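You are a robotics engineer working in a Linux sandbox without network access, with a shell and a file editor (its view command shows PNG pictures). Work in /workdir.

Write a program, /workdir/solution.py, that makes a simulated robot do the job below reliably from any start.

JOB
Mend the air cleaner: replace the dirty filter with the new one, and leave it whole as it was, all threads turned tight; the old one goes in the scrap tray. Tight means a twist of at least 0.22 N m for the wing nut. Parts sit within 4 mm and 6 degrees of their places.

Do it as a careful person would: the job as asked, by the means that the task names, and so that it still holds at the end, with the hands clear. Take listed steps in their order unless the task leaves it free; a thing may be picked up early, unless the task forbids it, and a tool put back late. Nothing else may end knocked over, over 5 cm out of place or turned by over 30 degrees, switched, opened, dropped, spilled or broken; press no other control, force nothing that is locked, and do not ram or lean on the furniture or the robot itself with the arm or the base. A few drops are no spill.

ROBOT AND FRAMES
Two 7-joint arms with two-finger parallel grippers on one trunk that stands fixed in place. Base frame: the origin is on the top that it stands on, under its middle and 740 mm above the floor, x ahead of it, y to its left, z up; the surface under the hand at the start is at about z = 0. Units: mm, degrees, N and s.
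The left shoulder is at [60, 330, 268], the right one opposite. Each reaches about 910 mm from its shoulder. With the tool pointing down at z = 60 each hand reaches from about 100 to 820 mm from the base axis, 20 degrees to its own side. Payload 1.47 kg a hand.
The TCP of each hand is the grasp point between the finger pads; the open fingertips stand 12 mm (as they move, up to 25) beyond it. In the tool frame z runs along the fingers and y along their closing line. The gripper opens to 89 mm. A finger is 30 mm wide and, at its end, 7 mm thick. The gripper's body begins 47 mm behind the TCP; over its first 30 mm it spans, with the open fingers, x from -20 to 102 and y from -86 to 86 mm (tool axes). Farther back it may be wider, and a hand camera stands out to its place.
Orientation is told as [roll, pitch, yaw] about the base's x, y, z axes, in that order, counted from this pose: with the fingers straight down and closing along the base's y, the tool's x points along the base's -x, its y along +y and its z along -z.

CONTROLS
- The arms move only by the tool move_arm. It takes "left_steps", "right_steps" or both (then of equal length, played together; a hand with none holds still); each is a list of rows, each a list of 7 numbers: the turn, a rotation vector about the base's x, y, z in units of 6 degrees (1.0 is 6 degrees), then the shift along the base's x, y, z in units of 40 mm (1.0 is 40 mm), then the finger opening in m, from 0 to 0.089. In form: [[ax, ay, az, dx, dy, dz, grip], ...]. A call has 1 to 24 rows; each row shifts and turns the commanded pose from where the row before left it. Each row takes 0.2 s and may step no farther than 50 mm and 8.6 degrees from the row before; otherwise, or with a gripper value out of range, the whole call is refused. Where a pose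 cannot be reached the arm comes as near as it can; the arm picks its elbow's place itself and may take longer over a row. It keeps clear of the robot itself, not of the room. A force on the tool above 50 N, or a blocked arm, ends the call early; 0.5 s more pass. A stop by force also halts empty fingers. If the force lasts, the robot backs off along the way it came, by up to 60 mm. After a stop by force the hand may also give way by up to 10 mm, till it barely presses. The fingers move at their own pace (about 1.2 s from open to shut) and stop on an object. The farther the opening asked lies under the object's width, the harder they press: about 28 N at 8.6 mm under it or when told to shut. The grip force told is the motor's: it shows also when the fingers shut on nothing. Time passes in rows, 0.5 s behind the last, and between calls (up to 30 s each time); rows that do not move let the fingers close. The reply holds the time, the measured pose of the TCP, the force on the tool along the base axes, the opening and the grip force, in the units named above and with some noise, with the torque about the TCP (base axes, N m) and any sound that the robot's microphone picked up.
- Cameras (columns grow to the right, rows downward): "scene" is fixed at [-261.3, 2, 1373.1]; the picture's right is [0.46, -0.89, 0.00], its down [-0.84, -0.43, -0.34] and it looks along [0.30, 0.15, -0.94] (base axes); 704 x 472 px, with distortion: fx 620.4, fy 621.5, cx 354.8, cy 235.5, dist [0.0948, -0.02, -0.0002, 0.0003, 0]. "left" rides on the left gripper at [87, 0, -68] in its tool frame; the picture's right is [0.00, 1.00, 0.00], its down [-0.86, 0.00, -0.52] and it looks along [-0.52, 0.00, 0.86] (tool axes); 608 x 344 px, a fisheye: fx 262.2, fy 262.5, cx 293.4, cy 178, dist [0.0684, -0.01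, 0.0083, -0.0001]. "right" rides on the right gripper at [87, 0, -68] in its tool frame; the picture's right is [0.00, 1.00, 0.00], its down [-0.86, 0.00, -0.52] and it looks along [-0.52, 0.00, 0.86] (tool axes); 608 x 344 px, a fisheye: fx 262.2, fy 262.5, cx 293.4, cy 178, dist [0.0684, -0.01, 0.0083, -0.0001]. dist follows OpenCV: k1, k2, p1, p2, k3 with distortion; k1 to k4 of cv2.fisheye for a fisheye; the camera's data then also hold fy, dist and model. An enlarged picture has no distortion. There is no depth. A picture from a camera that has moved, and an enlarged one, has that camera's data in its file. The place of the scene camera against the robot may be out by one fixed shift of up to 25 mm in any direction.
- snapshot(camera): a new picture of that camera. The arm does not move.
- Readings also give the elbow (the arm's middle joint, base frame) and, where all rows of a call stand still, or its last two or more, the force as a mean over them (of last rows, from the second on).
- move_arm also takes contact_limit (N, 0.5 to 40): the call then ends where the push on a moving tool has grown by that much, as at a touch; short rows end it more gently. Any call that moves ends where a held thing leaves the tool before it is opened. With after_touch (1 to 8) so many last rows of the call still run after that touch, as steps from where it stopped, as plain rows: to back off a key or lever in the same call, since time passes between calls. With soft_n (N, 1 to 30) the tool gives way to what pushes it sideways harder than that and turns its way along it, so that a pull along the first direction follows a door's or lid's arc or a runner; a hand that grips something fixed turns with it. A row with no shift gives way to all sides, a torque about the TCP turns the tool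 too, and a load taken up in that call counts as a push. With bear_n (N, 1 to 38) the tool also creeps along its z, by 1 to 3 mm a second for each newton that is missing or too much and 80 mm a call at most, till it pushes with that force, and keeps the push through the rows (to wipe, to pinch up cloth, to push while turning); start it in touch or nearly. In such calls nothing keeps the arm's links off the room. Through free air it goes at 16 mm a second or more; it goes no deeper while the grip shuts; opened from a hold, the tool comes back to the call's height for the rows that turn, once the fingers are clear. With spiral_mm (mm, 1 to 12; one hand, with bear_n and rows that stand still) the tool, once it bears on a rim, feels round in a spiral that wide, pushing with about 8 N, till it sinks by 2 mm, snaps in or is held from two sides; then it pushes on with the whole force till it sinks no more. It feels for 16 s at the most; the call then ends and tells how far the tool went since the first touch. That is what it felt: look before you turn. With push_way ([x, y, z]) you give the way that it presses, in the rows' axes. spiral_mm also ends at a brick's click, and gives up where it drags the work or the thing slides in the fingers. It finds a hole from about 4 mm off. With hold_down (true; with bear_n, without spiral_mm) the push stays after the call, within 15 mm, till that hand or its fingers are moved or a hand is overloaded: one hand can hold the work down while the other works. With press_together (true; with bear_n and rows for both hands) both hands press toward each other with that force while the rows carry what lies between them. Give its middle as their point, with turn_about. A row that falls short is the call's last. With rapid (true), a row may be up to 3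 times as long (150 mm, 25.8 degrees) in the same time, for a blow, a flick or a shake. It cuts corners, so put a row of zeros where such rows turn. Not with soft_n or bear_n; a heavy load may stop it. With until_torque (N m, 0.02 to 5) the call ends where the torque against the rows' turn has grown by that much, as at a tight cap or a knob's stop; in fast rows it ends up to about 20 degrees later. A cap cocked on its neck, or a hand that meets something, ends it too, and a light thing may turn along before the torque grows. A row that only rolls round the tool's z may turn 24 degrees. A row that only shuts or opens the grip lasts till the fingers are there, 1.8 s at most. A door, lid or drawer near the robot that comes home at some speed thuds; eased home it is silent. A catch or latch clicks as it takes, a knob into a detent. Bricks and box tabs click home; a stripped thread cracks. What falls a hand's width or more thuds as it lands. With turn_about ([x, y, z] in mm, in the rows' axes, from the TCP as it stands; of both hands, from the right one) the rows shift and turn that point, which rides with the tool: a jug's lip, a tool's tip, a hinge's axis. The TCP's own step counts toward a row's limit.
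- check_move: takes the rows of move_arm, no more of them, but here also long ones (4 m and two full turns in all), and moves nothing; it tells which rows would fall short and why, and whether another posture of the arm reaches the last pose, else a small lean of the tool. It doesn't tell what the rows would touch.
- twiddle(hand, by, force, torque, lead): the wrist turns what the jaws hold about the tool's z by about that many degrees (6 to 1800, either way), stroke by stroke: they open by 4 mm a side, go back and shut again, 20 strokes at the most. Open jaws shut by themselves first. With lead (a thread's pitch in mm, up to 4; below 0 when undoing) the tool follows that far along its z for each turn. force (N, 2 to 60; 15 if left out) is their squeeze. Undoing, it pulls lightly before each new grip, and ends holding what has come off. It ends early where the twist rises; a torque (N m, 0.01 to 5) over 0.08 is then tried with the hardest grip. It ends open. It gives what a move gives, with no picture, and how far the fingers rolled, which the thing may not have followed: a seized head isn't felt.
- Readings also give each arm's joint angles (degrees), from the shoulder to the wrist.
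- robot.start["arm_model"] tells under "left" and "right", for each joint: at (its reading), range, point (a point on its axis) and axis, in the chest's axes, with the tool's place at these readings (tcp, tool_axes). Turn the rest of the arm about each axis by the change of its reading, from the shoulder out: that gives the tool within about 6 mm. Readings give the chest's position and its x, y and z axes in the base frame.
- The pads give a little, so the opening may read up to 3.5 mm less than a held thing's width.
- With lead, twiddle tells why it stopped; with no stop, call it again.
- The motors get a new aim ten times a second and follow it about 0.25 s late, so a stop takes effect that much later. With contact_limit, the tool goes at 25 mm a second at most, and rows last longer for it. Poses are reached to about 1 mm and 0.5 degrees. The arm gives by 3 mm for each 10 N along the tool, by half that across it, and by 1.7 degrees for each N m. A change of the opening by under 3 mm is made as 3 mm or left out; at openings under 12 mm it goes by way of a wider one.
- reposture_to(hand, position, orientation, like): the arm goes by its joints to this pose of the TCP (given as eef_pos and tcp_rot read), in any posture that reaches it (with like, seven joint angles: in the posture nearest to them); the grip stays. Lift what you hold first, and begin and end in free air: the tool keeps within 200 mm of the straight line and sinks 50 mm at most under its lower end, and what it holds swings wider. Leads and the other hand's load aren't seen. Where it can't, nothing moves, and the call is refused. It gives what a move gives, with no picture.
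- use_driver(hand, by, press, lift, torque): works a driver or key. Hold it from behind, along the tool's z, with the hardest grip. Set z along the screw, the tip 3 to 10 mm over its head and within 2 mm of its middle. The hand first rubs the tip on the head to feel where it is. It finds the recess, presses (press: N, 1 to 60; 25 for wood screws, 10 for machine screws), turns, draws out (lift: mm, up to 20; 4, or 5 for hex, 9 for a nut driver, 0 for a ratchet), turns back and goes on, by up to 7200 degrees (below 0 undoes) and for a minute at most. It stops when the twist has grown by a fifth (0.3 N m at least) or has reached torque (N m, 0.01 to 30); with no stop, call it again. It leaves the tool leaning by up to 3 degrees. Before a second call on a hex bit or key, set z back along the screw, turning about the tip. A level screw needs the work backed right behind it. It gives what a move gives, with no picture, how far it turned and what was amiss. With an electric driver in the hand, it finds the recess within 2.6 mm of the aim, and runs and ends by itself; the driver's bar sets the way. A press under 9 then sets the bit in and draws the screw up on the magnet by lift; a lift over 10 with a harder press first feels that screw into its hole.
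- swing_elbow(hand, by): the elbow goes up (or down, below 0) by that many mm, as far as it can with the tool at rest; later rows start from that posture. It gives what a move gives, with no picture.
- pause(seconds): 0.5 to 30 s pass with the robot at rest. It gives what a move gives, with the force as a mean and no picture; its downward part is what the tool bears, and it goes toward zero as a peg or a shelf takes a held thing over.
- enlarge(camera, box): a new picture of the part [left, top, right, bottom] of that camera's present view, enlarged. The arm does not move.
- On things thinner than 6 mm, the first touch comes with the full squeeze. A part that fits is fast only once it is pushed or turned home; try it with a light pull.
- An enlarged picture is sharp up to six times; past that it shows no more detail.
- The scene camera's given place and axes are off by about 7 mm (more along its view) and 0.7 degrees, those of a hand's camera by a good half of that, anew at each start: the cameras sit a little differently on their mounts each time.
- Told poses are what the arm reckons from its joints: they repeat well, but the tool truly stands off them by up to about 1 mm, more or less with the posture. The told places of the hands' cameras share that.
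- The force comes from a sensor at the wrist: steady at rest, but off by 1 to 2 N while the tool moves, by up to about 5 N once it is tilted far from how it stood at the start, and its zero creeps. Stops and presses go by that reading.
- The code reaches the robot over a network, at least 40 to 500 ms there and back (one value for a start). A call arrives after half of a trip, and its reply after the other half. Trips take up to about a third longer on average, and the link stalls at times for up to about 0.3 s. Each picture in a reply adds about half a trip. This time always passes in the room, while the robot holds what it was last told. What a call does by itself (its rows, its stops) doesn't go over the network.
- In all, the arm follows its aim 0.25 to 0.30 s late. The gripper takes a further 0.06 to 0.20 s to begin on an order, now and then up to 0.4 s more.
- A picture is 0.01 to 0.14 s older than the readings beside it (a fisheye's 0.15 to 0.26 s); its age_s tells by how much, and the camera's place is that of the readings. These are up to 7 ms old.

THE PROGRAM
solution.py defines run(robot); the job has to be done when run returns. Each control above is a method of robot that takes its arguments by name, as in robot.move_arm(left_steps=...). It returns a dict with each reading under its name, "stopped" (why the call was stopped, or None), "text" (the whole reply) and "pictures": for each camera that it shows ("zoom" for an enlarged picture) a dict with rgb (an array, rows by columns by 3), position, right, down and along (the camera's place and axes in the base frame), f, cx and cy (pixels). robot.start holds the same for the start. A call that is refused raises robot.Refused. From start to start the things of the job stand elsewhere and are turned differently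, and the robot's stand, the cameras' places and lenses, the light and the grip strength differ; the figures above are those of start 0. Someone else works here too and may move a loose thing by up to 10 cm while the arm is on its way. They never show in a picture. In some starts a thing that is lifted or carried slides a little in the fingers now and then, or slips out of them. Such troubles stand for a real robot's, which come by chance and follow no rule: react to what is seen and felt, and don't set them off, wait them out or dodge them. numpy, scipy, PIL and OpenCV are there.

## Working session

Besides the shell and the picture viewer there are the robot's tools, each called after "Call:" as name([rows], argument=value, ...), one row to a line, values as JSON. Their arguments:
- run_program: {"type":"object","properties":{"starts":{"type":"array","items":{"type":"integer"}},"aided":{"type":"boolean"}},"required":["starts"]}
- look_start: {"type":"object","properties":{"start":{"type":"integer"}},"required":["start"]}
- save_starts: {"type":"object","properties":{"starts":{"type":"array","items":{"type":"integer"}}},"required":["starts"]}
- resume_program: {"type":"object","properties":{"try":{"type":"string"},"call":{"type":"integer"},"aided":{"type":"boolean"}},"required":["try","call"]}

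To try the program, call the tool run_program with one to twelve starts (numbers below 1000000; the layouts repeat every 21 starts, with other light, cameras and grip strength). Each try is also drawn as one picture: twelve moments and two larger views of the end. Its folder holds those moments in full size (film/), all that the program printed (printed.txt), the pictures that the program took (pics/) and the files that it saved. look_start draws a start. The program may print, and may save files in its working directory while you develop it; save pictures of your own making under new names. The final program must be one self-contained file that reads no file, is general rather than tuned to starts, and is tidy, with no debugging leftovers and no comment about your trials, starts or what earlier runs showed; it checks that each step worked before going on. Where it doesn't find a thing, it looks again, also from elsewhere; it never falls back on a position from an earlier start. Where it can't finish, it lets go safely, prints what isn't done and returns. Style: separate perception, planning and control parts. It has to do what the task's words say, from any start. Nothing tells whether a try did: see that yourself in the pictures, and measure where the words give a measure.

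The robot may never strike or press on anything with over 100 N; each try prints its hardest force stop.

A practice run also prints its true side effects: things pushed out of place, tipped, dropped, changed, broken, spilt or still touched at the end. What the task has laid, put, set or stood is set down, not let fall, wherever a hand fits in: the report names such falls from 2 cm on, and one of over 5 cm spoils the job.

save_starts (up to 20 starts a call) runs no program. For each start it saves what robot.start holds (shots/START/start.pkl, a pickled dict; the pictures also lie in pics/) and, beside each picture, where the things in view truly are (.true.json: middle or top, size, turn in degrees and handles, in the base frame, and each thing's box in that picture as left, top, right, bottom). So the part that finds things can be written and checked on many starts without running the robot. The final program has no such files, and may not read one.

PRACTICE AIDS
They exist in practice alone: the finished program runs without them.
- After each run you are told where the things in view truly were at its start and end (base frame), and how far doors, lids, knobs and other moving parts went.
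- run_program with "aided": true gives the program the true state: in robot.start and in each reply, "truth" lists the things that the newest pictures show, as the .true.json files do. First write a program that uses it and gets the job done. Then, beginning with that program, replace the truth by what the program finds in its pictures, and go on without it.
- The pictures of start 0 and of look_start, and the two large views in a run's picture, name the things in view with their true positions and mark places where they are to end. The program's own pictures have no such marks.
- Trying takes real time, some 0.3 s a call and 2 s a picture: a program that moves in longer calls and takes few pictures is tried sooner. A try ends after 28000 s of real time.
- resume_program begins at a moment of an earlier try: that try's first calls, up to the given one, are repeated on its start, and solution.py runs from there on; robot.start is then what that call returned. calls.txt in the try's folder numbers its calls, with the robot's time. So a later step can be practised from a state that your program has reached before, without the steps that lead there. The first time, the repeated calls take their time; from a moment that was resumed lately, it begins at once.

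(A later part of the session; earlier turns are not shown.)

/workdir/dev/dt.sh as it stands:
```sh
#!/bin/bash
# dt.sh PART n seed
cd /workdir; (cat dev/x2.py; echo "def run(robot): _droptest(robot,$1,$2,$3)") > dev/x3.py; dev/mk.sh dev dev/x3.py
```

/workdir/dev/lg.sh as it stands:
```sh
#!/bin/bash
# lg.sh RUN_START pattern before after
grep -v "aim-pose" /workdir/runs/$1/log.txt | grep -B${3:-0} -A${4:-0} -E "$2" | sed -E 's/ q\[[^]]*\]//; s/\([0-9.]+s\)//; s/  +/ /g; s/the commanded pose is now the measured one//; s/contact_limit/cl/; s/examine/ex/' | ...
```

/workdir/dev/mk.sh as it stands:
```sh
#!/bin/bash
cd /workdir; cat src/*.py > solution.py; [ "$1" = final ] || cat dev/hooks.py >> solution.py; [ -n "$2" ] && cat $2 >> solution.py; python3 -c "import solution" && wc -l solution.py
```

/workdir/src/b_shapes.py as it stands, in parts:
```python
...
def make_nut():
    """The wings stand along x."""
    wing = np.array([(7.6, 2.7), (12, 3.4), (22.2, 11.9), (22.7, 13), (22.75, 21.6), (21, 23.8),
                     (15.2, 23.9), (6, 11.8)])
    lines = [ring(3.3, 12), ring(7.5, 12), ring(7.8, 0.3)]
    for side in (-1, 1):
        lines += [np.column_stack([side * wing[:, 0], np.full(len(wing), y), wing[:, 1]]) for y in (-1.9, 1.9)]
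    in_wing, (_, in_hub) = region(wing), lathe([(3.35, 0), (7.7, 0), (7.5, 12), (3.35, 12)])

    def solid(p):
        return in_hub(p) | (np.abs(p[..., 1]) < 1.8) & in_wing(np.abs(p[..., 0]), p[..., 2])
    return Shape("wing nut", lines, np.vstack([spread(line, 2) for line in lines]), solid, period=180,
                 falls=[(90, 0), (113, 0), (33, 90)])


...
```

```bash
cd /workdir; dev/lg.sh 027_start20 "DROP|LANDED|RECOVERED|trying again|Stopped|sweep|examine" 0 0 170 | grep -v '^--' | sed -E 's/wing nut//; s/ z\[[^]]*\]//' | sed -n '6,110p' | cut -c1-160
```

```text
DROP 1  from [164.3 171. 120.2]
 (injected); trying again
LANDED ([192.0, 154.0, 75.0], 90, -96.0, [68.0, 82.0])
 @193 sweep : [182.6 161.5 93.4] tilt 105.5 yaw 82 q 0.47 / [176.4 190.7 96. ] tilt 87.7 yaw -41 q 0.44 TRUE [192.0, 154.0, 75.0] tilt 90 yaw -96.0
 @197 ex : [180.3 154.5 74.4] tilt 89.4 yaw 84 q 0.85 TRUE [192.0, 154.0, 75.0] tilt 90 yaw -96.0
 @200 ex : [180.4 154.5 74.3] tilt 89.6 yaw 84 q 0.85 TRUE [192.0, 154.0, 75.0] tilt 90 yaw -96.0
 @208 ex_held : [ 481.5 -210.7 26.6] tilt 26.6 yaw -159 q 0.79 TRUE [478.0, -205.0, 37.0] tilt 27 yaw 20.0
 @214 ex_held : [ 479.8 -210.2 14.7] tilt 26.6 yaw -159 q 0.73 TRUE [477.0, -204.0, 25.0] tilt 27 yaw 20.0
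 @224 ex : [ 480. -210.5 0.3] tilt 0.0 yaw 21 q 0.75 TRUE [479.0, -211.0, 12.0] tilt 0 yaw 21.0
 @232 ex_held : [157.9 170.5 121.3] tilt 0.0 yaw 81 q 0.70 TRUE [157.0, 170.0, 133.0] tilt 0 yaw 80.0
 @259 ex : [158.1 169.4 101.2] tilt 0.0 yaw 90 q 0.76 TRUE [157.0, 170.0, 113.0] tilt 0 yaw -90.0
RECOVERED
 @262 ex : [158.3 169.2 101.6] tilt 0.0 yaw 90 q 0.77 TRUE [157.0, 170.0, 113.0] tilt 0 yaw -90.0
DROP 2  from [283.9 173.6 83.4]
 (injected); trying again
LANDED ([283.0, 173.0, 12.0], 0, -43.0, [0.0, 24.0])
 @281 sweep : [284.3 172.6 -0.3] tilt 2.0 yaw 138 q 0.78 / [226.6 100.1 67.7] tilt 3.3 yaw 45 q 0.47 TRUE [283.0, 173.0, 12.0] tilt 0 yaw -43.0
 @284 ex : [283.7 172.3 -0.2] tilt 0.0 yaw 138 q 0.81 TRUE [283.0, 173.0, 12.0] tilt 0 yaw -43.0
RECOVERED
 @287 ex : [283.7 172.6 -0.6] tilt 0.0 yaw 138 q 0.81 TRUE [283.0, 173.0, 12.0] tilt 0 yaw -43.0
 @301 ex : [ 470.5 -214.2 0. ] tilt 0.0 yaw -157 q 0.78 TRUE [470.0, -214.0, 12.0] tilt 0 yaw 22.0
 @304 ex : [ 470.6 -214. 0.1] tilt 0.0 yaw 23 q 0.76 TRUE [470.0, -214.0, 12.0] tilt 0 yaw 22.0
 the  left the fingers; trying again
 @314 sweep : [ 442.6 -208. 7. ] tilt 92.7 yaw -141 q 0.77 / [ 325.1 -202.4 51.4] tilt 111.0 yaw -138 q 0.42 TRUE [434.0, -198.0, 7.0] tilt 90 yaw 39
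 @318 ex : [ 443. -207.6 6.9] tilt 89.7 yaw -140 q 0.84 TRUE [434.0, -198.0, 7.0] tilt 90 yaw 39.0
 @325 ex_held : [ 480.4 -210.3 26.2] tilt 29.4 yaw -161 q 0.76 TRUE [477.0, -204.0, 36.0] tilt 30 yaw 19.0
 @331 ex_held : [ 480.2 -210.1 15.7] tilt 29.5 yaw -161 q 0.70 TRUE [477.0, -204.0, 26.0] tilt 30 yaw 19.0
 @341 ex : [ 480. -210.6 0.4] tilt 0.0 yaw 19 q 0.75 TRUE [479.0, -211.0, 12.0] tilt 0 yaw 19.0
 @349 ex_held : [157.6 170.7 118.8] tilt 0.0 yaw 80 q 0.75 TRUE [157.0, 171.0, 131.0] tilt 0 yaw 80.0
 @376 ex : [158.2 169.4 101.2] tilt 0.0 yaw -91 q 0.76 TRUE [157.0, 170.0, 113.0] tilt 0 yaw -91.0
RECOVERED
 @379 ex : [158.3 169.5 101.5] tilt 0.0 yaw -91 q 0.77 TRUE [157.0, 170.0, 113.0] tilt 0 yaw -91.0
DROP 3  from [284.6 172.9 83.5]
 (injected); trying again
LANDED ([284.0, 173.0, 12.0], 0, -42.0, [0.0, 24.0])
 @398 sweep : [284.4 172.5 -0.6] tilt 0.6 yaw 139 q 0.79 / [191.1 164.5 96.9] tilt 93.2 yaw -107 q 0.45 TRUE [284.0, 173.0, 12.0] tilt 0 yaw -42.0
 @401 ex : [284.7 172.3 -0.4] tilt 0.0 yaw 139 q 0.80 TRUE [284.0, 173.0, 12.0] tilt 0 yaw -42.0
RECOVERED
 @404 ex : [284.6 172.5 -0.4] tilt 0.0 yaw 139 q 0.80 TRUE [284.0, 173.0, 12.0] tilt 0 yaw -42.0
 @418 ex : [ 471.6 -213.4 0.2] tilt 0.0 yaw 7 q 0.74 TRUE [471.0, -213.0, 12.0] tilt 0 yaw 6.0
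 @421 ex : [ 471.9 -213.3 0.4] tilt 0.0 yaw -173 q 0.72 TRUE [471.0, -213.0, 12.0] tilt 0 yaw 6.0
DROP 4  from [327.4 30.5 55.5]
 (injected); trying again
LANDED ([311.0, 53.0, 7.0], 90, 22.0, [0.0, 14.0])
 @434 sweep : [316.1 41. 7. ] tilt 94.8 yaw -158 q 0.84 / [313.1 -0.7 51.5] tilt 108.6 yaw -46 q 0.46 TRUE [311.0, 53.0, 7.0] tilt 90 yaw 22.0
 @438 ex : [336.3 14. -10.2] tilt 80.1 yaw -46 q 0.21 TRUE [357.0, 28.0, 7.0] tilt 90 yaw 33.0
 @441 ex : [315.9 -12.8 47.9] tilt 101.6 yaw -52 q 0.26 TRUE [357.0, 28.0, 7.0] tilt 90 yaw 33.0
 @444 ex : [414.3 -19.6 30.3] tilt 84.6 yaw -92 q 0.34 TRUE [357.0, 28.0, 7.0] tilt 90 yaw 33.0
 @447 sweep : [363.4 17.4 7.1] tilt 92.9 yaw -147 q 0.91 / [329.5 -11. 47.7] tilt 88.7 yaw -57 q 0.46 TRUE [357.0, 28.0, 7.0] tilt 90 yaw 33.0
 @450 ex : [364.2 17.7 7.3] tilt 90.0 yaw -147 q 0.82 TRUE [357.0, 28.0, 7.0] tilt 90 yaw 33.0
 the  left the fingers; trying again
 @460 sweep : [ 459.6 -221.7 11.2] tilt 114.9 yaw 19 q 0.76 / [ 471.6 -245.8 7.6] tilt 99.7 yaw 157 q 0.40 TRUE [462.0, -232.0, 7.0] tilt 113 yaw 18
 @465 ex : [ 459. -221. 10.6] tilt 111.6 yaw 17 q 0.80 TRUE [462.0, -232.0, 7.0] tilt 113 yaw 18.0
 @475 ex_held : [ 481.4 -210.9 32.8] tilt 52.1 yaw -162 q 0.76 TRUE [477.0, -201.0, 38.0] tilt 51 yaw -163.0
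 @481 ex_held : [ 479.5 -210.3 21.8] tilt 51.9 yaw -162 q 0.72 TRUE [475.0, -200.0, 27.0] tilt 51 yaw -163.0
 @491 ex : [ 476.8 -201.2 -1.8] tilt 0.0 yaw -52 q 0.26 TRUE [473.0, -194.0, 7.0] tilt 90 yaw -162.0
 @494 sweep : [ 477.1 -205.1 10.9] tilt 103.3 yaw -162 q 0.85 / [ 452.8 -198.3 7.3] tilt 89.6 yaw 131 q 0.35 TRUE [473.0, -194.0, 7.0] tilt 90 yaw -1
 @497 ex : [ 478.1 -205.4 6.8] tilt 89.5 yaw -161 q 0.82 TRUE [473.0, -194.0, 7.0] tilt 90 yaw -162.0
 @500 ex : [ 478. -205.3 6.6] tilt 89.5 yaw 19 q 0.82 TRUE [473.0, -194.0, 7.0] tilt 90 yaw -162.0
 @507 ex_held : [ 480.4 -210.4 25.4] tilt 30.0 yaw 20 q 0.75 TRUE [477.0, -204.0, 34.0] tilt 30 yaw -160.0
 @513 ex_held : [ 479.9 -210.1 15.1] tilt 30.1 yaw 20 q 0.70 TRUE [476.0, -203.0, 24.0] tilt 30 yaw -160.0
 @523 ex : [ 480.3 -210.7 0.2] tilt 0.0 yaw -160 q 0.75 TRUE [479.0, -211.0, 12.0] tilt 0 yaw -160.0
 @533 ex_held : [158. 169.3 119.4] tilt 0.0 yaw -100 q 0.70 TRUE [157.0, 169.0, 131.0] tilt 0 yaw -100.0
 @560 ex : [158.2 169.4 101.2] tilt 0.0 yaw 90 q 0.75 TRUE [157.0, 170.0, 113.0] tilt 0 yaw 89.0
RECOVERED
 @563 ex : [158.3 169.3 101.4] tilt 0.0 yaw 90 q 0.76 TRUE [157.0, 170.0, 113.0] tilt 0 yaw 89.0
DROP 5  from [169.9 172.2 121.6]
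 (injected); trying again
LANDED ([218.0, 184.0, 75.0], 90, -47.0, [68.0, 82.0])
 @582 sweep : [227.9 192.6 74.8] tilt 89.5 yaw -46 q 0.79 / [165.2 198.3 97.3] tilt 92.4 yaw -16 q 0.45 TRUE [218.0, 184.0, 75.0] tilt 90 yaw -47.0
 @587 ex : [226.8 192.2 75.8] tilt 90.4 yaw -46 q 0.76 TRUE [218.0, 184.0, 75.0] tilt 90 yaw -47.0
 the  left the fingers; trying again
 @598 sweep : [384.8 -11.7 6.9] tilt 88.2 yaw 1 q 0.91 / [460.2 36.9 66. ] tilt 32.9 yaw -103 q 0.44 TRUE [385.0, -24.0, 7.0] tilt 90 yaw 1.0
 @603 ex : [384.7 -11.9 7.2] tilt 90.3 yaw -179 q 0.81 TRUE [385.0, -24.0, 7.0] tilt 90 yaw 1.0
 @611 ex_held : [ 482.1 -210.9 26.7] tilt 29.9 yaw 19 q 0.76 TRUE [479.0, -204.0, 35.0] tilt 30 yaw -161.0
 @617 ex_held : [ 480.1 -210.1 15.4] tilt 29.9 yaw 19 q 0.67 TRUE [476.0, -203.0, 24.0] tilt 30 yaw -161.0
 @627 ex : [ 480. -210.9 0. ] tilt 0.0 yaw 20 q 0.75 TRUE [479.0, -211.0, 12.0] tilt 0 yaw -160.0
 @635 ex_held : [309.6 169.2 83. ] tilt 0.0 yaw -70 q 0.80 TRUE [309.0, 170.0, 95.0] tilt 0 yaw 110.0
 @645 ex : [310.8 171.3 -0.2] tilt 0.0 yaw -70 q 0.82 TRUE [310.0, 172.0, 12.0] tilt 0 yaw 110.0
RECOVERED
 @648 ex : [310.9 171.3 -0.5] tilt 0.0 yaw -70 q 0.82 TRUE [310.0, 172.0, 12.0] tilt 0 yaw 110.0
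DROP 6  from [196.9 173.7 120.6]
 (injected); trying again
LANDED ([196.0, 173.0, 80.0], 0, -132.0, [68.0, 92.0])
 @661 sweep : [195.8 175.1 73.4] tilt 1.3 yaw 49 q 0.71 / [162.7 197.1 96.3] tilt 83.9 yaw -12 q 0.50 TRUE [196.0, 173.0, 80.0] tilt 0 yaw -132.0
 @664 ex : [196.9 173.4 68.4] tilt 0.0 yaw 48 q 0.75 TRUE [196.0, 173.0, 80.0] tilt 0 yaw -132.0
 @679 ex : [ 487.1 -202. 0.1] tilt 0.0 yaw -113 q 0.77 TRUE [486.0, -201.0, 12.0] tilt 0 yaw 67.0
 @682 ex : [ 487.2 -202. 0.3] tilt 0.0 yaw -112 q 0.77 TRUE [486.0, -201.0, 12.0] tilt 0 yaw 67.0
 @692 ex_held : [159.2 170.9 119.2] tilt 0.0 yaw 80 q 0.69 TRUE [160.0, 171.0, 130.0] tilt 0 yaw -100.0
 @716 ex : [158.1 169.2 101.5] tilt 0.0 yaw -91 q 0.75 TRUE [157.0, 170.0, 113.0] tilt 0 yaw 89.0
RECOVERED
 @719 ex : [158.5 169.2 101.4] tilt 0.0 yaw 90 q 0.76 TRUE [157.0, 170.0, 113.0] tilt 0 yaw 89.0
DROP 7  from [213.8 176.1 110.1]
 (injected); trying again
LANDED ([201.0, 191.0, 75.0], 90, -119.0, [68.0, 82.0])
 @738 sweep : [212.4 185. 74.7] tilt 92.3 yaw -119 q 0.78 / [169.5 194.8 96.4] tilt 84.3 yaw -29 q 0.49 TRUE [201.0, 191.0, 75.0] tilt 90 yaw -119.0
 @741 ex : [212.6 185.6 75. ] tilt 88.6 yaw -119 q 0.71 TRUE [201.0, 191.0, 75.0] tilt 90 yaw -119.0
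 the  left the fingers; trying again
 @752 sweep : [264.3 105.8 7.1] tilt 89.0 yaw -33 q 0.65 / [240.8 243. 3.7] tilt 32.8 yaw -70 q 0.42 TRUE [258.0, 96.0, 8.0] tilt 90 yaw -35.0
 @755 ex : [265.4 105.5 6.6] tilt 90.4 yaw 146 q 0.71 TRUE [258.0, 96.0, 8.0] tilt 90 yaw -35.0
 the  left the fingers; trying again
 @766 sweep : [355.6 -48.3 6.7] tilt 92.1 yaw 3 q 0.76 / [425.8 -42.8 9.7] tilt 32.3 yaw -90 q 0.47 TRUE [356.0, -60.0, 7.0] tilt 90 yaw 3.0
 @769 ex : [353.9 -47.9 2.3] tilt 88.9 yaw 4 q 0.79 TRUE [356.0, -60.0, 7.0] tilt 90 yaw 3.0
 @783 ex : [ 469.6 -215.6 -1.2] tilt 0.0 yaw -75 q 0.28 TRUE [473.0, -219.0, 7.0] tilt 90 yaw 54.0
 @786 sweep : [ 463.5 -212.2 6.8] tilt 89.7 yaw 54 q 0.86 / [ 485.8 -226.4 8.1] tilt 90.7 yaw -76 q 0.48 TRUE [473.0, -219.0, 7.0] tilt 90 yaw 54.0
```

```bash
cd /workdir; dev/lg.sh 027_start20 "left the fingers" 6 0 150 | cut -c1-150; dev/lg.sh 027_start20 "@438" 4 0 150
```

```text
 @304 ex wing nut: [ 470.6 -214. 0.1] tilt 0.0 yaw 23 q 0.76 TRUE [470.0, -214.0, 12.0] z[0.0, 24.0] tilt 0 yaw 22.0
 #305 r 2 p[470.3, -214.5, 55.6] r[-0.2, 0.0, -67.4] F[-0.3, 0.4, 0.5] T0.02 g58.2 
 #306 r 12 {'cl': 4} p[470.7, -214.1, 27.2] r[-0.1, 0.0, -67.4] F[-0.3, 0.5, 0.5] T0.02 g58.2 
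 #307 r 1 p[470.7, -214.1, 27.4] r[-0.1, 0.0, -67.4] F[-0.3, 0.4, 0.7] T0.02 g45.4 
 #308 r 3 {'cl': 12} p[470.3, -214.9, 37.0] r[-0.1, 0.0, -67.4] F[-0.6, 0.5, 0.0] T0.01 g45.4 
 #309 r 9 p[425.4, -167.0, 43.4] r[-0.1, -0.2, -57.5] F[-0.5, 0.2, 0.6] T0.01 g10.2 stopped in row 9 (right hand): the held thing left the tool; 
 the wing nut left the fingers; trying again
--
 @450 ex wing nut: [364.2 17.7 7.3] tilt 90.0 yaw -147 q 0.82 TRUE [357.0, 28.0, 7.0] z[0.0, 14.0] tilt 90 yaw 33.0
 #451 r 2 p[350.7, 37.8, 47.9] r[-0.2, 0.1, -56.3] F[-0.6, 0.6, 0.6] T0.02 g58.2 
 #452 r 10 {'cl': 4} p[350.9, 38.2, 24.8] r[-0.1, 0.1, -56.3] F[-0.6, 0.7, 0.5] T0.01 g58.2 
 #453 r 1 p[350.8, 38.1, 24.7] r[-0.1, 0.0, -56.3] F[-0.7, 0.7, 0.7] T0.01 g46.1 
 #454 r 7 {'cl': 12} p[350.4, 38.8, 50.5] r[-0.1, 0.1, -56.3] F[-0.4, 0.4, 0.2] T0.01 g46.1 
 #455 r 21 p[480.9, -212.4, 55.0] r[0.4, 60.1, -69.4] F[-0.1, 0.6, 0.4] T0.0 g28.8 stopped in row 21 (right hand): the held thing left the tool; 
 the wing nut left the fingers; trying again
--
 #588 r 10 p[226.6, 183.5, 115.6] r[0.1, 0.1, -0.1] F[-0.2, 0.7, 0.6] T0.02 g57.6 
 #589 r 1 p[226.6, 183.5, 115.8] r[0.1, 0.1, 0.0] F[-0.2, 0.6, 0.7] T0.02 g57.6 
 #590 r 9 {'cl': 4} p[225.9, 183.3, 94.4] r[0.1, 0.1, 0.0] F[-0.5, 0.4, 1.1] T0.02 g57.6 
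 #591 r 1 p[226.4, 183.4, 94.3] r[0.1, 0.1, 0.0] F[-0.3, 0.5, 1.0] T0.02 g14.4 stopped in row 1 (right hand): the held thing left the tool; 
 #592 r 3 {'cl': 12} p[226.1, 183.4, 105.3] r[0.2, 0.1, 0.0] F[-0.1, 0.1, 0.4] T0.01 g14.4 
 #593 r 24 p[408.7, -53.2, 76.0] r[0.2, 0.3, -55.7] F[-0.4, 0.5, 0.7] T0.02 g0.0 stopped in row 18 (right hand): the held thing left the tool; 
 the wing nut left the fingers; trying again
--
 #742 r 12 p[210.0, 190.7, 114.6] r[-0.1, -0.4, 0.0] F[-0.2, 0.6, 1.0] T0.02 g0.0 
 #743 r 1 p[210.1, 190.7, 114.3] r[0.0, -0.4, 0.0] F[-0.2, 0.9, 1.0] T0.01 g56.0 
 #744 r 9 {'cl': 4} p[210.3, 191.2, 93.5] r[-0.1, -0.3, 0.0] F[-0.3, 1.1, 1.1] T0.01 g56.0 
 #745 r 1 p[213.0, 190.5, 94.1] r[-0.2, -0.2, -0.2] F[2.9, 0.9, 1.2] T0.07 g40.3 
 #746 r 3 {'cl': 12} p[213.0, 190.4, 103.8] r[-0.2, -0.6, 0.2] F[3.0, 0.4, 0.0] T0.09 g40.3 
 #747 r 24 p[290.0, 125.9, 62.8] r[-0.1, 0.0, -16.5] F[-0.2, 1.0, 1.1] T0.02 g1.9 stopped in row 7 (right hand): the held thing left the tool; 
 the wing nut left the fingers; trying again
--
 #756 r 24 p[266.1, 91.6, 47.1] r[0.0, -0.1, 150.4] F[-0.3, 0.9, 1.4] T0.01 g0.0 
 #757 r 1 p[266.0, 91.4, 47.2] r[-0.1, -0.1, 150.0] F[-0.3, 0.7, 1.0] T0.02 g55.7 
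 #758 r 9 {'cl': 4} p[265.9, 91.3, 26.3] r[0.0, -0.1, 150.0] F[-0.5, 0.9, 0.8] T0.02 g55.7 
 #759 r 1 p[268.3, 93.7, 30.6] r[-0.3, -0.3, 149.9] F[0.4, 0.6, 7.7] T0.01 g15.7 
 #760 r 3 {'cl': 12} p[266.0, 91.6, 36.4] r[0.2, -0.1, 150.0] F[0.0, 0.8, 0.5] T0.02 g15.7 
 #761 r 24 p[386.8, -93.4, 41.9] r[0.1, -0.2, 143.5] F[-0.5, 0.5, 0.7] T0.03 g0.0 stopped in row 17 (right hand): the held thing left the tool; 
 the wing nut left the fingers; trying again
--
 #817 r 1 p[479.3, -210.5, 27.1] r[-0.1, 0.0, -70.7] F[-0.5, 0.7, 1.0] T0.02 g45.4 
 #818 r 3 {'cl': 12} p[479.0, -210.5, 36.9] r[-0.1, 0.0, -70.6] F[-0.5, 0.8, 0.2] T0.02 g45.4 
 #819 r 24 p[325.4, 137.3, 72.0] r[0.0, 0.0, -154.2] F[-0.5, 0.6, 0.7] T0.03 g45.4 
 #820 r 3 p[309.3, 171.2, 109.2] r[0.0, 0.0, -159.8] F[-0.4, 0.9, 0.5] T0.03 g45.4 
 @822 ex_held wing nut: [309.3 170.3 80.7] tilt 0.0 yaw -70 q 0.80 TRUE [309.0, 171.0, 94.0] z[82.0, 106.0] tilt 0 yaw 110.0
 #823 r 5 p[309.4, 171.3, 52.0] r[0.1, -0.1, -159.8] F[-0.6, 0.6, 0.7] T0.03 g31.7 stopped in row 5 (right hand): the held thing left the tool; 
 the wing nut left the fingers; trying again
--
 @856 ex wing nut: [ 482.7 -209.2 7.3] tilt 90.4 yaw -58 q 0.79 TRUE [472.0, -216.0, 7.0] z[0.0, 14.0] tilt 90 yaw 122.0
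 #857 r 2 p[461.5, -222.8, 47.8] r[0.0, 0.2, 32.0] F[-0.6, 0.7, 0.8] T0.03 g58.9 
 #858 r 10 {'cl': 4} p[461.9, -222.6, 24.8] r[0.0, 0.1, 32.0] F[-0.7, 0.5, 1.1] T0.04 g58.9 
 #859 r 1 p[461.7, -222.7, 24.7] r[0.0, 0.1, 32.1] F[-0.7, 0.5, 1.3] T0.04 g46.1 
 #860 r 7 {'cl': 12} p[462.1, -222.7, 50.2] r[0.0, 0.1, 32.1] F[-0.9, 0.6, 0.7] T0.03 g46.1 
 #861 r 24 p[470.9, -218.1, 53.2] r[-28.5, -15.4, 173.7] F[-0.6, 0.9, 0.9] T0.01 g28.5 stopped in row 24 (right hand): the held thing left the tool; 
 the wing nut left the fingers; trying again
LANDED ([311.0, 53.0, 7.0], 90, 22.0, [0.0, 14.0])
 @434 sweep wing nut: [316.1 41. 7. ] tilt 94.8 yaw -158 q 0.84 / [313.1 -0.7 51.5] tilt 108.6 yaw -46 q 0.46 TRUE [311.0, 53.0, 7.0] z[0.0, 14.0] til
 #435 r 11 p[307.3, 63.2, 71.7] r[-0.3, -0.1, -68.0] F[-0.6, 0.5, 0.2] T0.01 g0.0 
 #436 r 1 p[307.2, 63.3, 71.8] r[-0.1, 0.0, -67.9] F[-0.4, 0.5, 0.2] T0.01 g58.2 
 @438 ex wing nut: [336.3 14. -10.2] tilt 80.1 yaw -46 q 0.21 TRUE [357.0, 28.0, 7.0] z[0.0, 14.0] tilt 90 yaw 33.0
```

```bash
cd /workdir; cat > dev/ds.sh <<'E'
#!/bin/bash
# ds.sh RUN : summary of a drop test
cd /workdir; for d in runs/$1_*; do s=$(basename $d); echo "== $s"; dev/lg.sh $s "DROP|LANDED|RECOVERED|trying again|Stopped" 0 0 120 | grep -v '^--' | grep -v -E "injected|DROP|RECOVERED" | sed 's/; trying again//' | uniq -c | sed -E 's/^ +1 //; s/^ +//' | tr '\n' ';' | sed 's/LANDED/\nL/g; s/\.0//g'; echo; done
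E
chmod +x dev/ds.sh; dev/dt.sh WASHER 4 2
```

```text
1656 solution.py
```

Call:
run_program(starts=[2,6,9,11], aided=true)

```text
start 2: the program ran to its end; ended at 771 s after 468 calls; force stops 0; side effects: none; picture: runs/028_start2/film.png
truly, at the start (base frame, mm): new filter middle [293.0, 446.0, 25.0], turned 75.0 degrees; air cleaner lid middle [157.0, 170.0, 71.0], turned -90.0 degrees; sealing washer middle [157.0, 170.0, 91.0], turned -90.0 degrees; wing nut middle [157.0, 170.0, 107.0], turned -90.0 degrees; cleaner scrap top [217.0, -110.0, 4.0], turned -90.0 degrees; air cleaner leaflet middle [510.0, 285.0, 133.0], turned -91.0 degrees; scrap tray middle [217.0, -110.0, 20.0], turned -90.0 degrees
truly, at the end (base frame, mm): new filter middle [293.0, 446.0, 25.0], turned 75.0 degrees; air cleaner lid middle [157.0, 170.0, 71.0], turned -90.0 degrees; sealing washer middle [290.0, 45.0, 5.0], turned -156.0 degrees; wing nut middle [310.0, 168.0, 12.0], turned 70.0 degrees; cleaner scrap top [217.0, -110.0, 4.0], turned -90.0 degrees; scrap tray middle [217.0, -110.0, 20.0], turned -90.0 degrees; air cleaner leaflet middle [510.0, 285.0, 133.0], turned -91.0 degrees
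drops 8

start 6: the program ran to its end; ended at 700 s after 444 calls; force stops 0; side effects: none; picture: runs/028_start6/film.png
truly, at the start (base frame, mm): new filter middle [363.0, 445.0, 25.0], turned 121.0 degrees; air cleaner lid middle [157.0, 170.0, 71.0], turned -90.0 degrees; sealing washer middle [157.0, 170.0, 91.0], turned -90.0 degrees; wing nut middle [157.0, 170.0, 107.0], turned -90.0 degrees; cleaner scrap top [217.0, -110.0, 4.0], turned -90.0 degrees; air cleaner leaflet middle [519.0, 96.0, 133.0], turned -91.0 degrees; scrap tray middle [217.0, -110.0, 20.0], turned -90.0 degrees
truly, at the end (base frame, mm): new filter middle [363.0, 445.0, 25.0], turned 121.0 degrees; air cleaner lid middle [157.0, 170.0, 71.0], turned -90.0 degrees; sealing washer middle [288.0, 46.0, 5.0], turned -139.0 degrees; wing nut middle [311.0, 170.0, 12.0], turned 101.0 degrees; cleaner scrap top [217.0, -110.0, 4.0], turned -90.0 degrees; scrap tray middle [217.0, -110.0, 20.0], turned -90.0 degrees; air cleaner leaflet middle [519.0, 96.0, 133.0], turned -91.0 degrees
drops 8

start 9: the program ran to its end; ended at 889 s after 494 calls; force stops 0; side effects: none; picture: runs/028_start9/film.png
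truly, at the start (base frame, mm): new filter middle [286.0, 376.0, 25.0], turned -78.0 degrees; air cleaner lid middle [157.0, 170.0, 71.0], turned -90.0 degrees; sealing washer middle [157.0, 170.0, 91.0], turned -90.0 degrees; wing nut middle [157.0, 170.0, 107.0], turned -90.0 degrees; cleaner scrap top [217.0, -110.0, 4.0], turned -90.0 degrees; air cleaner leaflet middle [509.0, 134.0, 133.0], turned -96.0 degrees; scrap tray middle [217.0, -110.0, 20.0], turned -90.0 degrees
truly, at the end (base frame, mm): new filter middle [286.0, 376.0, 25.0], turned -78.0 degrees; air cleaner lid middle [157.0, 170.0, 71.0], turned -90.0 degrees; sealing washer middle [299.0, 60.0, 5.0], turned -81.0 degrees; wing nut middle [309.0, 171.0, 12.0], turned 103.0 degrees; cleaner scrap top [217.0, -110.0, 4.0], turned -90.0 degrees; scrap tray middle [217.0, -110.0, 20.0], turned -90.0 degrees; air cleaner leaflet middle [509.0, 134.0, 133.0], turned -96.0 degrees
drops 8

start 11: the program ran to its end; ended at 910 s after 514 calls; force stops 0; side effects: none; picture: runs/028_start11/film.png
truly, at the start (base frame, mm): new filter middle [209.0, 403.0, 25.0], turned -17.0 degrees; air cleaner lid middle [157.0, 170.0, 71.0], turned -90.0 degrees; sealing washer middle [157.0, 170.0, 91.0], turned -90.0 degrees; wing nut middle [157.0, 170.0, 107.0], turned -90.0 degrees; cleaner scrap top [217.0, -110.0, 4.0], turned -90.0 degrees; air cleaner leaflet middle [478.0, 272.0, 133.0], turned -102.0 degrees; scrap tray middle [217.0, -110.0, 20.0], turned -90.0 degrees
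truly, at the end (base frame, mm): new filter middle [209.0, 403.0, 25.0], turned -17.0 degrees; air cleaner lid middle [157.0, 170.0, 71.0], turned -90.0 degrees; sealing washer middle [299.0, 62.0, 5.0], turned 123.0 degrees; wing nut middle [381.0, -260.0, 12.0], turned 20.0 degrees; cleaner scrap top [217.0, -110.0, 4.0], turned -90.0 degrees; scrap tray middle [217.0, -110.0, 20.0], turned -90.0 degrees; air cleaner leaflet middle [478.0, 272.0, 133.0], turned -102.0 degrees
drops 8
```

```bash
cd /workdir; dev/ds.sh 028; dev/dt.sh LID 4 3
```

```text
== 028_start11

L ([253, 45, 5], 0, -98, [0, 9]);
L ([258, 44, 5], 0, -65, [0, 9]);
L ([278, 39, 5], 0, -64, [0, 9]);
L ([209, 102, 73], 0, -58, [68, 77]);
L ([276, 39, 5], 0, 7, [0, 9]);
L ([254, 44, 5], 0, -3, [0, 9]);
L ([299, 57, 5], 0, 65, [0, 9]);
L ([186, 132, 73], 0, 76, [68, 77]);
== 028_start2

L ([254, 42, 5], 0, -89, [0, 9]);the fingers did not shut on the washer as they should;
L ([296, 60, 5], 0, -75, [0, 9]);
L ([264, 38, 5], 0, -78, [0, 9]);
L ([238, 56, 5], 0, -61, [0, 9]);
L ([281, 38, 5], 0, -34, [0, 9]);
L ([288, 48, 5], 180, -150, [0, 9]);
L ([203, 105, 73], 180, -135, [68, 77]);
L ([290, 45, 5], 180, -156, [0, 9]);
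== 028_start6

L ([311, 71, 5], 0, -111, [0, 9]);
L ([297, 54, 5], 0, -121, [0, 9]);
L ([208, 100, 73], 0, -105, [68, 77]);
L ([282, 46, 5], 0, -126, [0, 9]);
L ([201, 104, 73], 0, -121, [68, 77]);
L ([190, 131, 73], 0, -122, [68, 77]);
L ([311, 70, 5], 0, -144, [0, 9]);
L ([288, 46, 5], 0, -139, [0, 9]);
== 028_start9

L ([300, 60, 5], 0, -108, [0, 9]);
L ([188, 133, 73], 0, -90, [68, 77]);
L ([266, 39, 5], 0, -84, [0, 9]);
L ([208, 196, 73], 0, -120, [68, 77]);
L ([288, 44, 5], 0, -150, [0, 9]);
L ([271, 37, 5], 0, -133, [0, 9]);
L ([206, 48, 5], 180, -61, [0, 9]);
L ([259, 49, 5], 180, -78, [0, 9]);
1656 solution.py
```

Call:
run_program(starts=[7,10,12,14], aided=true)

```text
start 7: the program ran to its end; ended at 853 s after 501 calls; force stops 0; side effects: none; picture: runs/029_start7/film.png
truly, at the start (base frame, mm): new filter middle [172.0, 553.0, 25.0], turned -50.0 degrees; air cleaner lid middle [157.0, 170.0, 71.0], turned -90.0 degrees; sealing washer middle [157.0, 170.0, 91.0], turned -90.0 degrees; wing nut middle [157.0, 170.0, 107.0], turned -90.0 degrees; cleaner scrap top [217.0, -110.0, 4.0], turned -90.0 degrees; air cleaner leaflet middle [505.0, 228.0, 133.0], turned -88.0 degrees; scrap tray middle [217.0, -110.0, 20.0], turned -90.0 degrees
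truly, at the end (base frame, mm): new filter middle [172.0, 553.0, 25.0], turned -50.0 degrees; air cleaner lid middle [481.0, -141.0, 16.0], turned -170.0 degrees; sealing washer middle [301.0, 59.0, 5.0], turned -139.0 degrees; wing nut middle [310.0, 169.0, 12.0], turned -110.0 degrees; dirty filter middle [157.0, 170.0, 40.0], turned -90.0 degrees; cleaner scrap top [216.0, -110.0, 4.0], turned -90.0 degrees; scrap tray middle [216.0, -110.0, 20.0], turned -90.0 degrees; air cleaner leaflet middle [518.0, 237.0, 133.0], turned -85.0 degrees
drops 7

start 10: the program ran to its end; ended at 881 s after 514 calls; force stops 0; side effects: none; picture: runs/029_start10/film.png
truly, at the start (base frame, mm): new filter middle [264.0, 474.0, 25.0], turned -156.0 degrees; air cleaner lid middle [157.0, 170.0, 71.0], turned -90.0 degrees; sealing washer middle [157.0, 170.0, 91.0], turned -90.0 degrees; wing nut middle [157.0, 170.0, 107.0], turned -90.0 degrees; cleaner scrap top [217.0, -110.0, 4.0], turned -90.0 degrees; air cleaner leaflet middle [504.0, 115.0, 133.0], turned -93.0 degrees; scrap tray middle [217.0, -110.0, 20.0], turned -90.0 degrees
truly, at the end (base frame, mm): new filter middle [264.0, 474.0, 25.0], turned -156.0 degrees; air cleaner lid middle [470.0, -249.0, 16.0], turned -34.0 degrees; sealing washer middle [301.0, 59.0, 5.0], turned -164.0 degrees; wing nut middle [310.0, 170.0, 12.0], turned -79.0 degrees; dirty filter middle [157.0, 170.0, 40.0], turned -90.0 degrees; cleaner scrap top [217.0, -110.0, 4.0], turned -90.0 degrees; scrap tray middle [217.0, -110.0, 20.0], turned -90.0 degrees; air cleaner leaflet middle [504.0, 115.0, 133.0], turned -93.0 degrees
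drops 8

start 12: the program ran to its end; ended at 576 s after 336 calls; force stops 0; side effects: none; picture: runs/029_start12/film.png
truly, at the start (base frame, mm): new filter middle [228.0, 408.0, 25.0], turned 133.0 degrees; air cleaner lid middle [157.0, 170.0, 71.0], turned -90.0 degrees; sealing washer middle [157.0, 170.0, 91.0], turned -90.0 degrees; wing nut middle [157.0, 170.0, 107.0], turned -90.0 degrees; cleaner scrap top [217.0, -110.0, 4.0], turned -90.0 degrees; air cleaner leaflet middle [517.0, 91.0, 133.0], turned -88.0 degrees; scrap tray middle [217.0, -110.0, 20.0], turned -90.0 degrees
truly, at the end (base frame, mm): new filter middle [228.0, 408.0, 25.0], turned 133.0 degrees; air cleaner lid middle [157.0, 170.0, 71.0], turned -62.0 degrees; sealing washer middle [300.0, 58.0, 5.0], turned -17.0 degrees; wing nut middle [310.0, 169.0, 12.0], turned -81.0 degrees; cleaner scrap top [218.0, -128.0, 4.0], turned -90.0 degrees; scrap tray middle [218.0, -128.0, 20.0], turned -90.0 degrees; air cleaner leaflet middle [517.0, 91.0, 133.0], turned -88.0 degrees
Stopped, because the right hand did not get where it was sent
drops 2

start 14: the program ran to its end; ended at 1094 s after 551 calls; force stops 0; side effects: none; picture: runs/029_start14/film.png
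truly, at the start (base frame, mm): new filter middle [202.0, 429.0, 25.0], turned 6.0 degrees; air cleaner lid middle [157.0, 170.0, 71.0], turned -90.0 degrees; sealing washer middle [157.0, 170.0, 91.0], turned -90.0 degrees; wing nut middle [157.0, 170.0, 107.0], turned -90.0 degrees; cleaner scrap top [217.0, -110.0, 4.0], turned -90.0 degrees; air cleaner leaflet middle [457.0, 212.0, 133.0], turned -94.0 degrees; scrap tray middle [217.0, -110.0, 20.0], turned -90.0 degrees
truly, at the end (base frame, mm): new filter middle [202.0, 429.0, 25.0], turned 6.0 degrees; air cleaner lid middle [480.0, -158.0, 16.0], turned -99.0 degrees; sealing washer middle [439.0, -328.0, 5.0], turned -173.0 degrees; wing nut middle [350.0, -289.0, 12.0], turned 20.0 degrees; dirty filter middle [157.0, 170.0, 40.0], turned -90.0 degrees; cleaner scrap top [216.0, -110.0, 4.0], turned -90.0 degrees; scrap tray middle [216.0, -110.0, 20.0], turned -90.0 degrees; air cleaner leaflet middle [462.0, 216.0, 133.0], turned -93.0 degrees
drops 8
```

```bash
cd /workdir; dev/ds.sh 029
```

```text
== 029_start10

L ([189, 57, 68], 9, -99, [33, 104]);
L ([350, -195, 41], 15, -103, [-3, 84]);
L ([216, -51, 45], 15, -56, [-6, 95]);
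L ([217, -47, 45], 15, -26, [-5, 96]);
L ([199, 58, 69], 9, -18, [33, 105]);
L ([439, -236, 16], 0, -32, [0, 31]);
L ([220, 3, 58], 13, 8, [17, 100]);
L ([217, -46, 46], 16, 14, [-2, 93]);
== 029_start12

L ([229, 71, 54], 23, -115, [-15, 124]);
L ([157, 170, 71], 0, -62, [55, 86]);15  the right hand did not get where it was sent;Stopped, because the right hand did not get where it was sent;
== 029_start14

L ([331, -83, 47], 19, -119, [-13, 108]);
L ([157, 171, 71], 0, -40, [55, 86]);
L ([223, 54, 69], 8, -52, [37, 100]);
L ([265, 2, 48], 16, -49, [-7, 102]);
L ([425, -133, 16], 0, -82, [0, 31]);
L ([216, -50, 45], 15, -79, [0, 90]);
L ([407, -123, 37], 13, -111, [-6, 80]);
L ([327, -79, 48], 20, -73, [-4, 101]);the lid left the fingers;
== 029_start7
the lid left the fingers;
L ([234, 125, 69], 26, -99, [-2, 139]);
L ([415, -94, 36], 12, -129, [-8, 80]);
L ([462, -144, 16], 0, -123, [0, 31]);
L ([354, -47, 41], 15, -117, [-11, 92]);
L ([480, -142, 16], 0, -139, [0, 31]);
L ([428, -119, 16], 0, -137, [0, 31]);the lid left the fingers;
L ([414, -95, 36], 12, -160, [-6, 78]);
```

```bash
cd /workdir; grep -v aim-pose runs/029_start12/log.txt | grep -A22 "^DROP 2" | cut -c1-330; grep -v aim-pose runs/029_start12/log.txt | grep -B25 "^DROP 2" | cut -c1-200
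```

```text
DROP 2 lid from [157.6 172.6 120.9]
  (injected); trying again
      #280 r 3  p[157.4, 172.1, 208.7] r[-0.1, 0.1, -87.7] F[0.0, 0.3, -0.3] T0.02 g0.0 q[71, 9, 8, 110, -1, 62, -12] 
      #281 r 2  p[156.9, 172.2, 231.0] r[-0.1, 0.1, -87.7] F[0.1, -0.1, -0.5] T0.03 g0.0 q[71, 8, 8, 107, -1, 65, -12] 
      #282 r 2  p[154.3, 157.2, 230.0] r[0.0, 0.2, -75.8] F[0.2, 0.5, 0.0] T0.04 g0.0 q[70, 5, 9, 111, -1, 64, -25] 
LANDED ([157.0, 170.0, 71.0], 0, -62.0, [55.0, 86.0])
   @284 sweep lid: [33.8 64.2 76.2] tilt 49.9 yaw -3 q 0.50 / [75.1 65.  83.5] tilt 47.4 yaw -2 q 0.46 (8.1s)  TRUE [157.0, 170.0, 71.0] z[55.0, 86.0] tilt 0 yaw -62.0
      #285 r 22  p[31.9, 31.0, 197.9] r[-49.4, -2.2, 171.4] F[1.0, -0.1, 0.5] T0.13 g0.0 q[74, -42, 18, 180, -30, -10, 134] 
      #286 r 1  p[32.0, 31.1, 197.7] r[-49.3, -2.3, 171.4] F[0.9, -0.2, 0.4] T0.14 g61.5 q[74, -42, 18, 180, -30, -10, 134] 
   @288 examine lid: [19.1 59.4 72.3] tilt 0.0 yaw 22 q 0.24 (0.7s)  TRUE [157.0, 170.0, 71.0] z[55.0, 86.0] tilt 0 yaw -62.0
      #289 r 3  p[74.5, 33.8, 207.4] r[-46.8, -7.4, 171.4] F[0.5, 0.2, -0.1] T0.08 g61.5 q[86, -40, -11, 178, -34, -5, 122] 
   @291 examine lid: [71.3 76.4 83.5] tilt 0.0 yaw -3 q 0.21 (0.8s)  TRUE [157.0, 170.0, 71.0] z[55.0, 86.0] tilt 0 yaw -62.0
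      #292 r 13  p[124.0, 169.8, 208.0] r[6.6, 7.7, 165.3] F[0.1, -0.3, -0.2] T0.03 g61.5 q[110, 15, -28, 102, 0, 72, 98] right hand out of reach, approached as far as the arm can: row 11 (row 11: the arm would meet the other arm; short by 15.0 mm and 6.0 degrees)
  the right hand did not get where it was sent; trying again
      #293 r 3  p[124.0, 169.6, 208.0] r[6.5, 7.7, 165.3] F[0.1, -0.2, -0.1] T0.03 g61.5 q[110, 15, -28, 102, 0, 72, 98] 
      #294 r 2  p[123.7, 168.9, 227.7] r[6.5, 7.7, 165.3] F[0.1, 0.2, -0.3] T0.02 g61.5 q[110, 14, -28, 100, 0, 75, 98] 
      #295 r 3  p[123.9, 170.7, 227.6] r[6.8, 8.1, 164.8] F[0.0, 0.2, -0.4] T0.03 g61.5 q[110, 15, -28, 99, 0, 75, 99] right hand out of reach, approached as far as the arm can: row 1 (row 1: the arm would meet the other arm; short by 14.0 mm and 5.0 degrees)
  the right hand did not get where it was sent; trying again
      #296 r 3  p[123.9, 170.5, 227.5] r[6.8, 8.1, 164.8] F[0.1, 0.2, -0.4] T0.03 g61.5 q[110, 15, -28, 100, 0, 75, 99] 
      #297 r 2  p[124.7, 170.1, 247.2] r[6.8, 8.1, 164.8] F[-0.1, -0.4, -0.8] T0.03 g61.5 q[110, 14, -27, 97, -1, 78, 99] 
      #298 r 3  p[124.9, 171.4, 246.1] r[7.3, 7.8, 164.9] F[0.0, 0.0, -0.5] T0.03 g61.5 q[110, 15, -27, 96, 0, 79, 98] right hand out of reach, approached as far as the arm can: row 1 (row 1: the arm would meet the other arm; short by 20.0 mm and 5.0 degrees)
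  the right hand did not get where it was sent; trying again
      #299 r 3  p[124.8, 171.4, 246.3] r[7.2, 7.8, 164.9] F[0.1, 0.0, -0.6] T0.03 g61.5 q[110, 14, -27, 96, 0, 79, 98] 
      #253 r 1  p[235.1, 62.6, 78.2] r[-23.1, 5.1, -139.1] F[0.4, 0.2, 0.1] T0.08 g47.9 q[64, 3, -3, 144, 48, 27, -23] 
      #254 r 13 {'contact_limit': 12} p[235.2, 62.4, 128.0] r[-23.1, 5.1, -139.1] F[0.2, 0.1, -2.8] T0.04 g47.9 q[63, -4, -3, 144, 38, 34, -13] 
      #255 r 14  p[157.7, 172.5, 160.4] r[-0.4, 0.4, -89.2] F[0.1, 0.3, -2.8] T0.03 g47.9 q[71, 12, 8, 114, -2, 54, -11] 
   @257 examine_held lid: [158.2 171.2 118.7] tilt 0.0 yaw 100 q 0.75 (0.3s)  TRUE [158.0, 171.0, 134.0] z[118.0, 150.0] tilt 0 yaw -64.0
      #258 r 1  p[156.9, 171.4, 160.4] r[-0.4, 0.4, -89.2] F[0.0, 0.3, -2.7] T0.01 g47.9 q[71, 12, 8, 114, -1, 54, -11] 
      #259 r 1  p[156.2, 171.2, 157.0] r[-0.4, 0.4, -89.2] F[-0.2, 0.3, -2.5] T0.02 g47.9 q[71, 12, 8, 115, -2, 53, -11] 
      #260 r 1  p[157.4, 171.9, 154.0] r[-0.4, 0.4, -89.2] F[-0.3, 0.1, -2.6] T0.03 g47.9 q[71, 12, 8, 115, -2, 53, -11] 
      #261 r 1  p[156.5, 172.1, 151.0] r[-0.4, 0.5, -89.2] F[-0.2, 0.2, -2.7] T0.02 g47.9 q[71, 12, 8, 115, -2, 52, -11] 
      #262 r 24 {'contact_limit': 3.0} p[156.2, 172.2, 115.3] r[-0.4, 0.4, -89.2] F[-0.2, 0.2, -2.6] T0.02 g47.9 q[75, 16, 4, 117, -1, 47, -11] 
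      #263 r 16 {'contact_limit': 3.0} p[156.6, 172.6, 96.8] r[-0.3, 0.4, -89.2] F[0.2, 0.4, -1.9] T0.03 g47.9 q[75, 18, 5, 118, -1, 44, -11] stopped in row 15 (right hand): the force on the tool chan
      #264 r 1  p[156.6, 172.7, 96.9] r[-0.3, 0.4, -89.2] F[-0.1, 0.2, 0.1] T0.02 g61.5 q[75, 18, 5, 118, -1, 44, -11] 
      #265 r 3  p[156.2, 171.9, 132.3] r[-0.3, 0.5, -89.2] F[-0.2, 0.4, -0.6] T0.02 g61.9 q[74, 14, 5, 116, -1, 50, -11] 
      #266 r 3  p[158.3, 171.3, 192.4] r[0.0, 0.2, -89.8] F[0.1, 0.4, -0.1] T0.02 g61.9 q[74, 10, 6, 111, -1, 59, -10] 
   @268 examine lid: [157.2 172.1  55.2] tilt 0.0 yaw 103 q 0.80 (0.2s)  TRUE [157.0, 171.0, 71.0] z[55.0, 86.0] tilt 0 yaw -64.0
RECOVERED
      #269 r 1  p[156.8, 172.9, 192.2] r[0.0, -0.3, -87.1] F[-0.3, 0.6, -0.3] T0.03 g61.5 q[73, 10, 6, 110, -1, 60, -13] 
   @271 examine lid: [157.1 172.1  55.3] tilt 0.0 yaw 102 q 0.80 (0.2s)  TRUE [157.0, 171.0, 71.0] z[55.0, 86.0] tilt 0 yaw -64.0
      #272 r 5  p[157.5, 171.1, 118.4] r[0.0, 0.1, -88.2] F[-0.3, 0.2, -0.1] T0.02 g61.5 q[73, 15, 6, 117, -2, 48, -11] 
      #273 r 9 {'contact_limit': 4} p[157.0, 171.8, 97.4] r[-0.1, 0.1, -87.7] F[0.0, 0.2, -0.1] T0.03 g61.5 q[73, 18, 7, 118, -3, 45, -11] 
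      #274 r 1  p[156.9, 171.9, 97.8] r[-0.1, 0.1, -87.6] F[0.0, 0.4, -0.1] T0.06 g48.3 q[73, 18, 7, 118, -3, 45, -11] 
      #275 r 15 {'contact_limit': 12} p[156.5, 172.1, 157.7] r[0.0, 0.1, -87.7] F[0.0, 0.2, -3.1] T0.02 g48.3 q[72, 12, 8, 114, -2, 54, -12] 
      #276 r 1  p[157.4, 172.4, 163.4] r[-0.1, 0.1, -87.7] F[0.3, 0.3, -3.0] T0.02 g48.3 q[72, 12, 8, 114, -2, 55, -12] 
      #277 r 1  p[157.3, 172.6, 163.6] r[0.0, 0.1, -87.7] F[0.3, 0.4, -0.4] T0.03 g54.7 q[72, 12, 8, 114, -2, 55, -12] 
      #278 r 2  p[157.3, 171.9, 208.9] r[-0.1, 0.1, -87.7] F[0.0, 0.3, -0.7] T0.02 g54.7 q[71, 9, 8, 110, -1, 62, -12] 
      #279 r 1  p[157.4, 172.1, 208.7] r[-0.1, 0.1, -87.7] F[0.0, 0.3, -0.5] T0.02 g0.0 q[71, 9, 8, 110, -1, 62, -12] 
DROP 2 lid from [157.6 172.6 120.9]
```

```bash
cd /workdir; ls runs/028_start2/pics/*.png | tail -8; dev/lg.sh 028_start2 "examine washer" 0 0 150 | grep -v '^--' | tail -12
```

```text
runs/028_start2/pics/461_zoom.png
runs/028_start2/pics/475_zoom.png
runs/028_start2/pics/479_zoom.png
runs/028_start2/pics/486_zoom.png
runs/028_start2/pics/497_zoom.png
runs/028_start2/pics/500_zoom.png
runs/028_start2/pics/513_zoom.png
runs/028_start2/pics/518_zoom.png
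 @335 ex washer: [239.1 55.9 1.6] tilt 0.0 yaw -49 q 0.78 TRUE [238.0, 56.0, 5.0] z[0.0, 9.0] tilt 0 yaw -61.0
 @352 ex washer: [301.5 60.5 0.7] tilt 0.0 yaw -18 q 0.79 TRUE [301.0, 60.0, 5.0] z[0.0, 9.0] tilt 0 yaw -32.0
 @355 ex washer: [301.5 60.6 0.8] tilt 0.0 yaw -17 q 0.80 TRUE [301.0, 60.0, 5.0] z[0.0, 9.0] tilt 0 yaw -32.0
 @372 ex washer: [281. 39.6 1.1] tilt 0.0 yaw 8 q 0.78 TRUE [281.0, 38.0, 5.0] z[0.0, 9.0] tilt 0 yaw -34.0
 @391 ex washer: [157.1 171.3 87.2] tilt 0.0 yaw 28 q 0.70 TRUE [157.0, 170.0, 91.0] z[86.0, 95.0] tilt 0 yaw -12.0
 @394 ex washer: [157.2 170.9 87.1] tilt 0.0 yaw 28 q 0.70 TRUE [157.0, 170.0, 91.0] z[86.0, 95.0] tilt 0 yaw -12.0
 @411 ex washer: [288.5 49.4 0.9] tilt 0.0 yaw -2 q 0.79 TRUE [288.0, 48.0, 5.0] z[0.0, 9.0] tilt 180 yaw -150.0
 @414 ex washer: [288.3 49.5 1.1] tilt 0.0 yaw -3 q 0.79 TRUE [288.0, 48.0, 5.0] z[0.0, 9.0] tilt 180 yaw -150.0
 @431 ex washer: [203.1 106.1 68.9] tilt 0.0 yaw -0 q 0.73 TRUE [203.0, 105.0, 73.0] z[68.0, 77.0] tilt 180 yaw -135.0
 @448 ex washer: [157.3 171.3 87.4] tilt 0.0 yaw -0 q 0.69 TRUE [157.0, 170.0, 91.0] z[86.0, 95.0] tilt 180 yaw -136.0
 @451 ex washer: [157.1 171.3 87.2] tilt 0.0 yaw -1 q 0.68 TRUE [157.0, 170.0, 91.0] z[86.0, 95.0] tilt 180 yaw -136.0
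 @468 ex washer: [290.3 46.6 0.9] tilt 0.0 yaw -9 q 0.79 TRUE [290.0, 45.0, 5.0] z[0.0, 9.0] tilt 180 yaw -156.0
```

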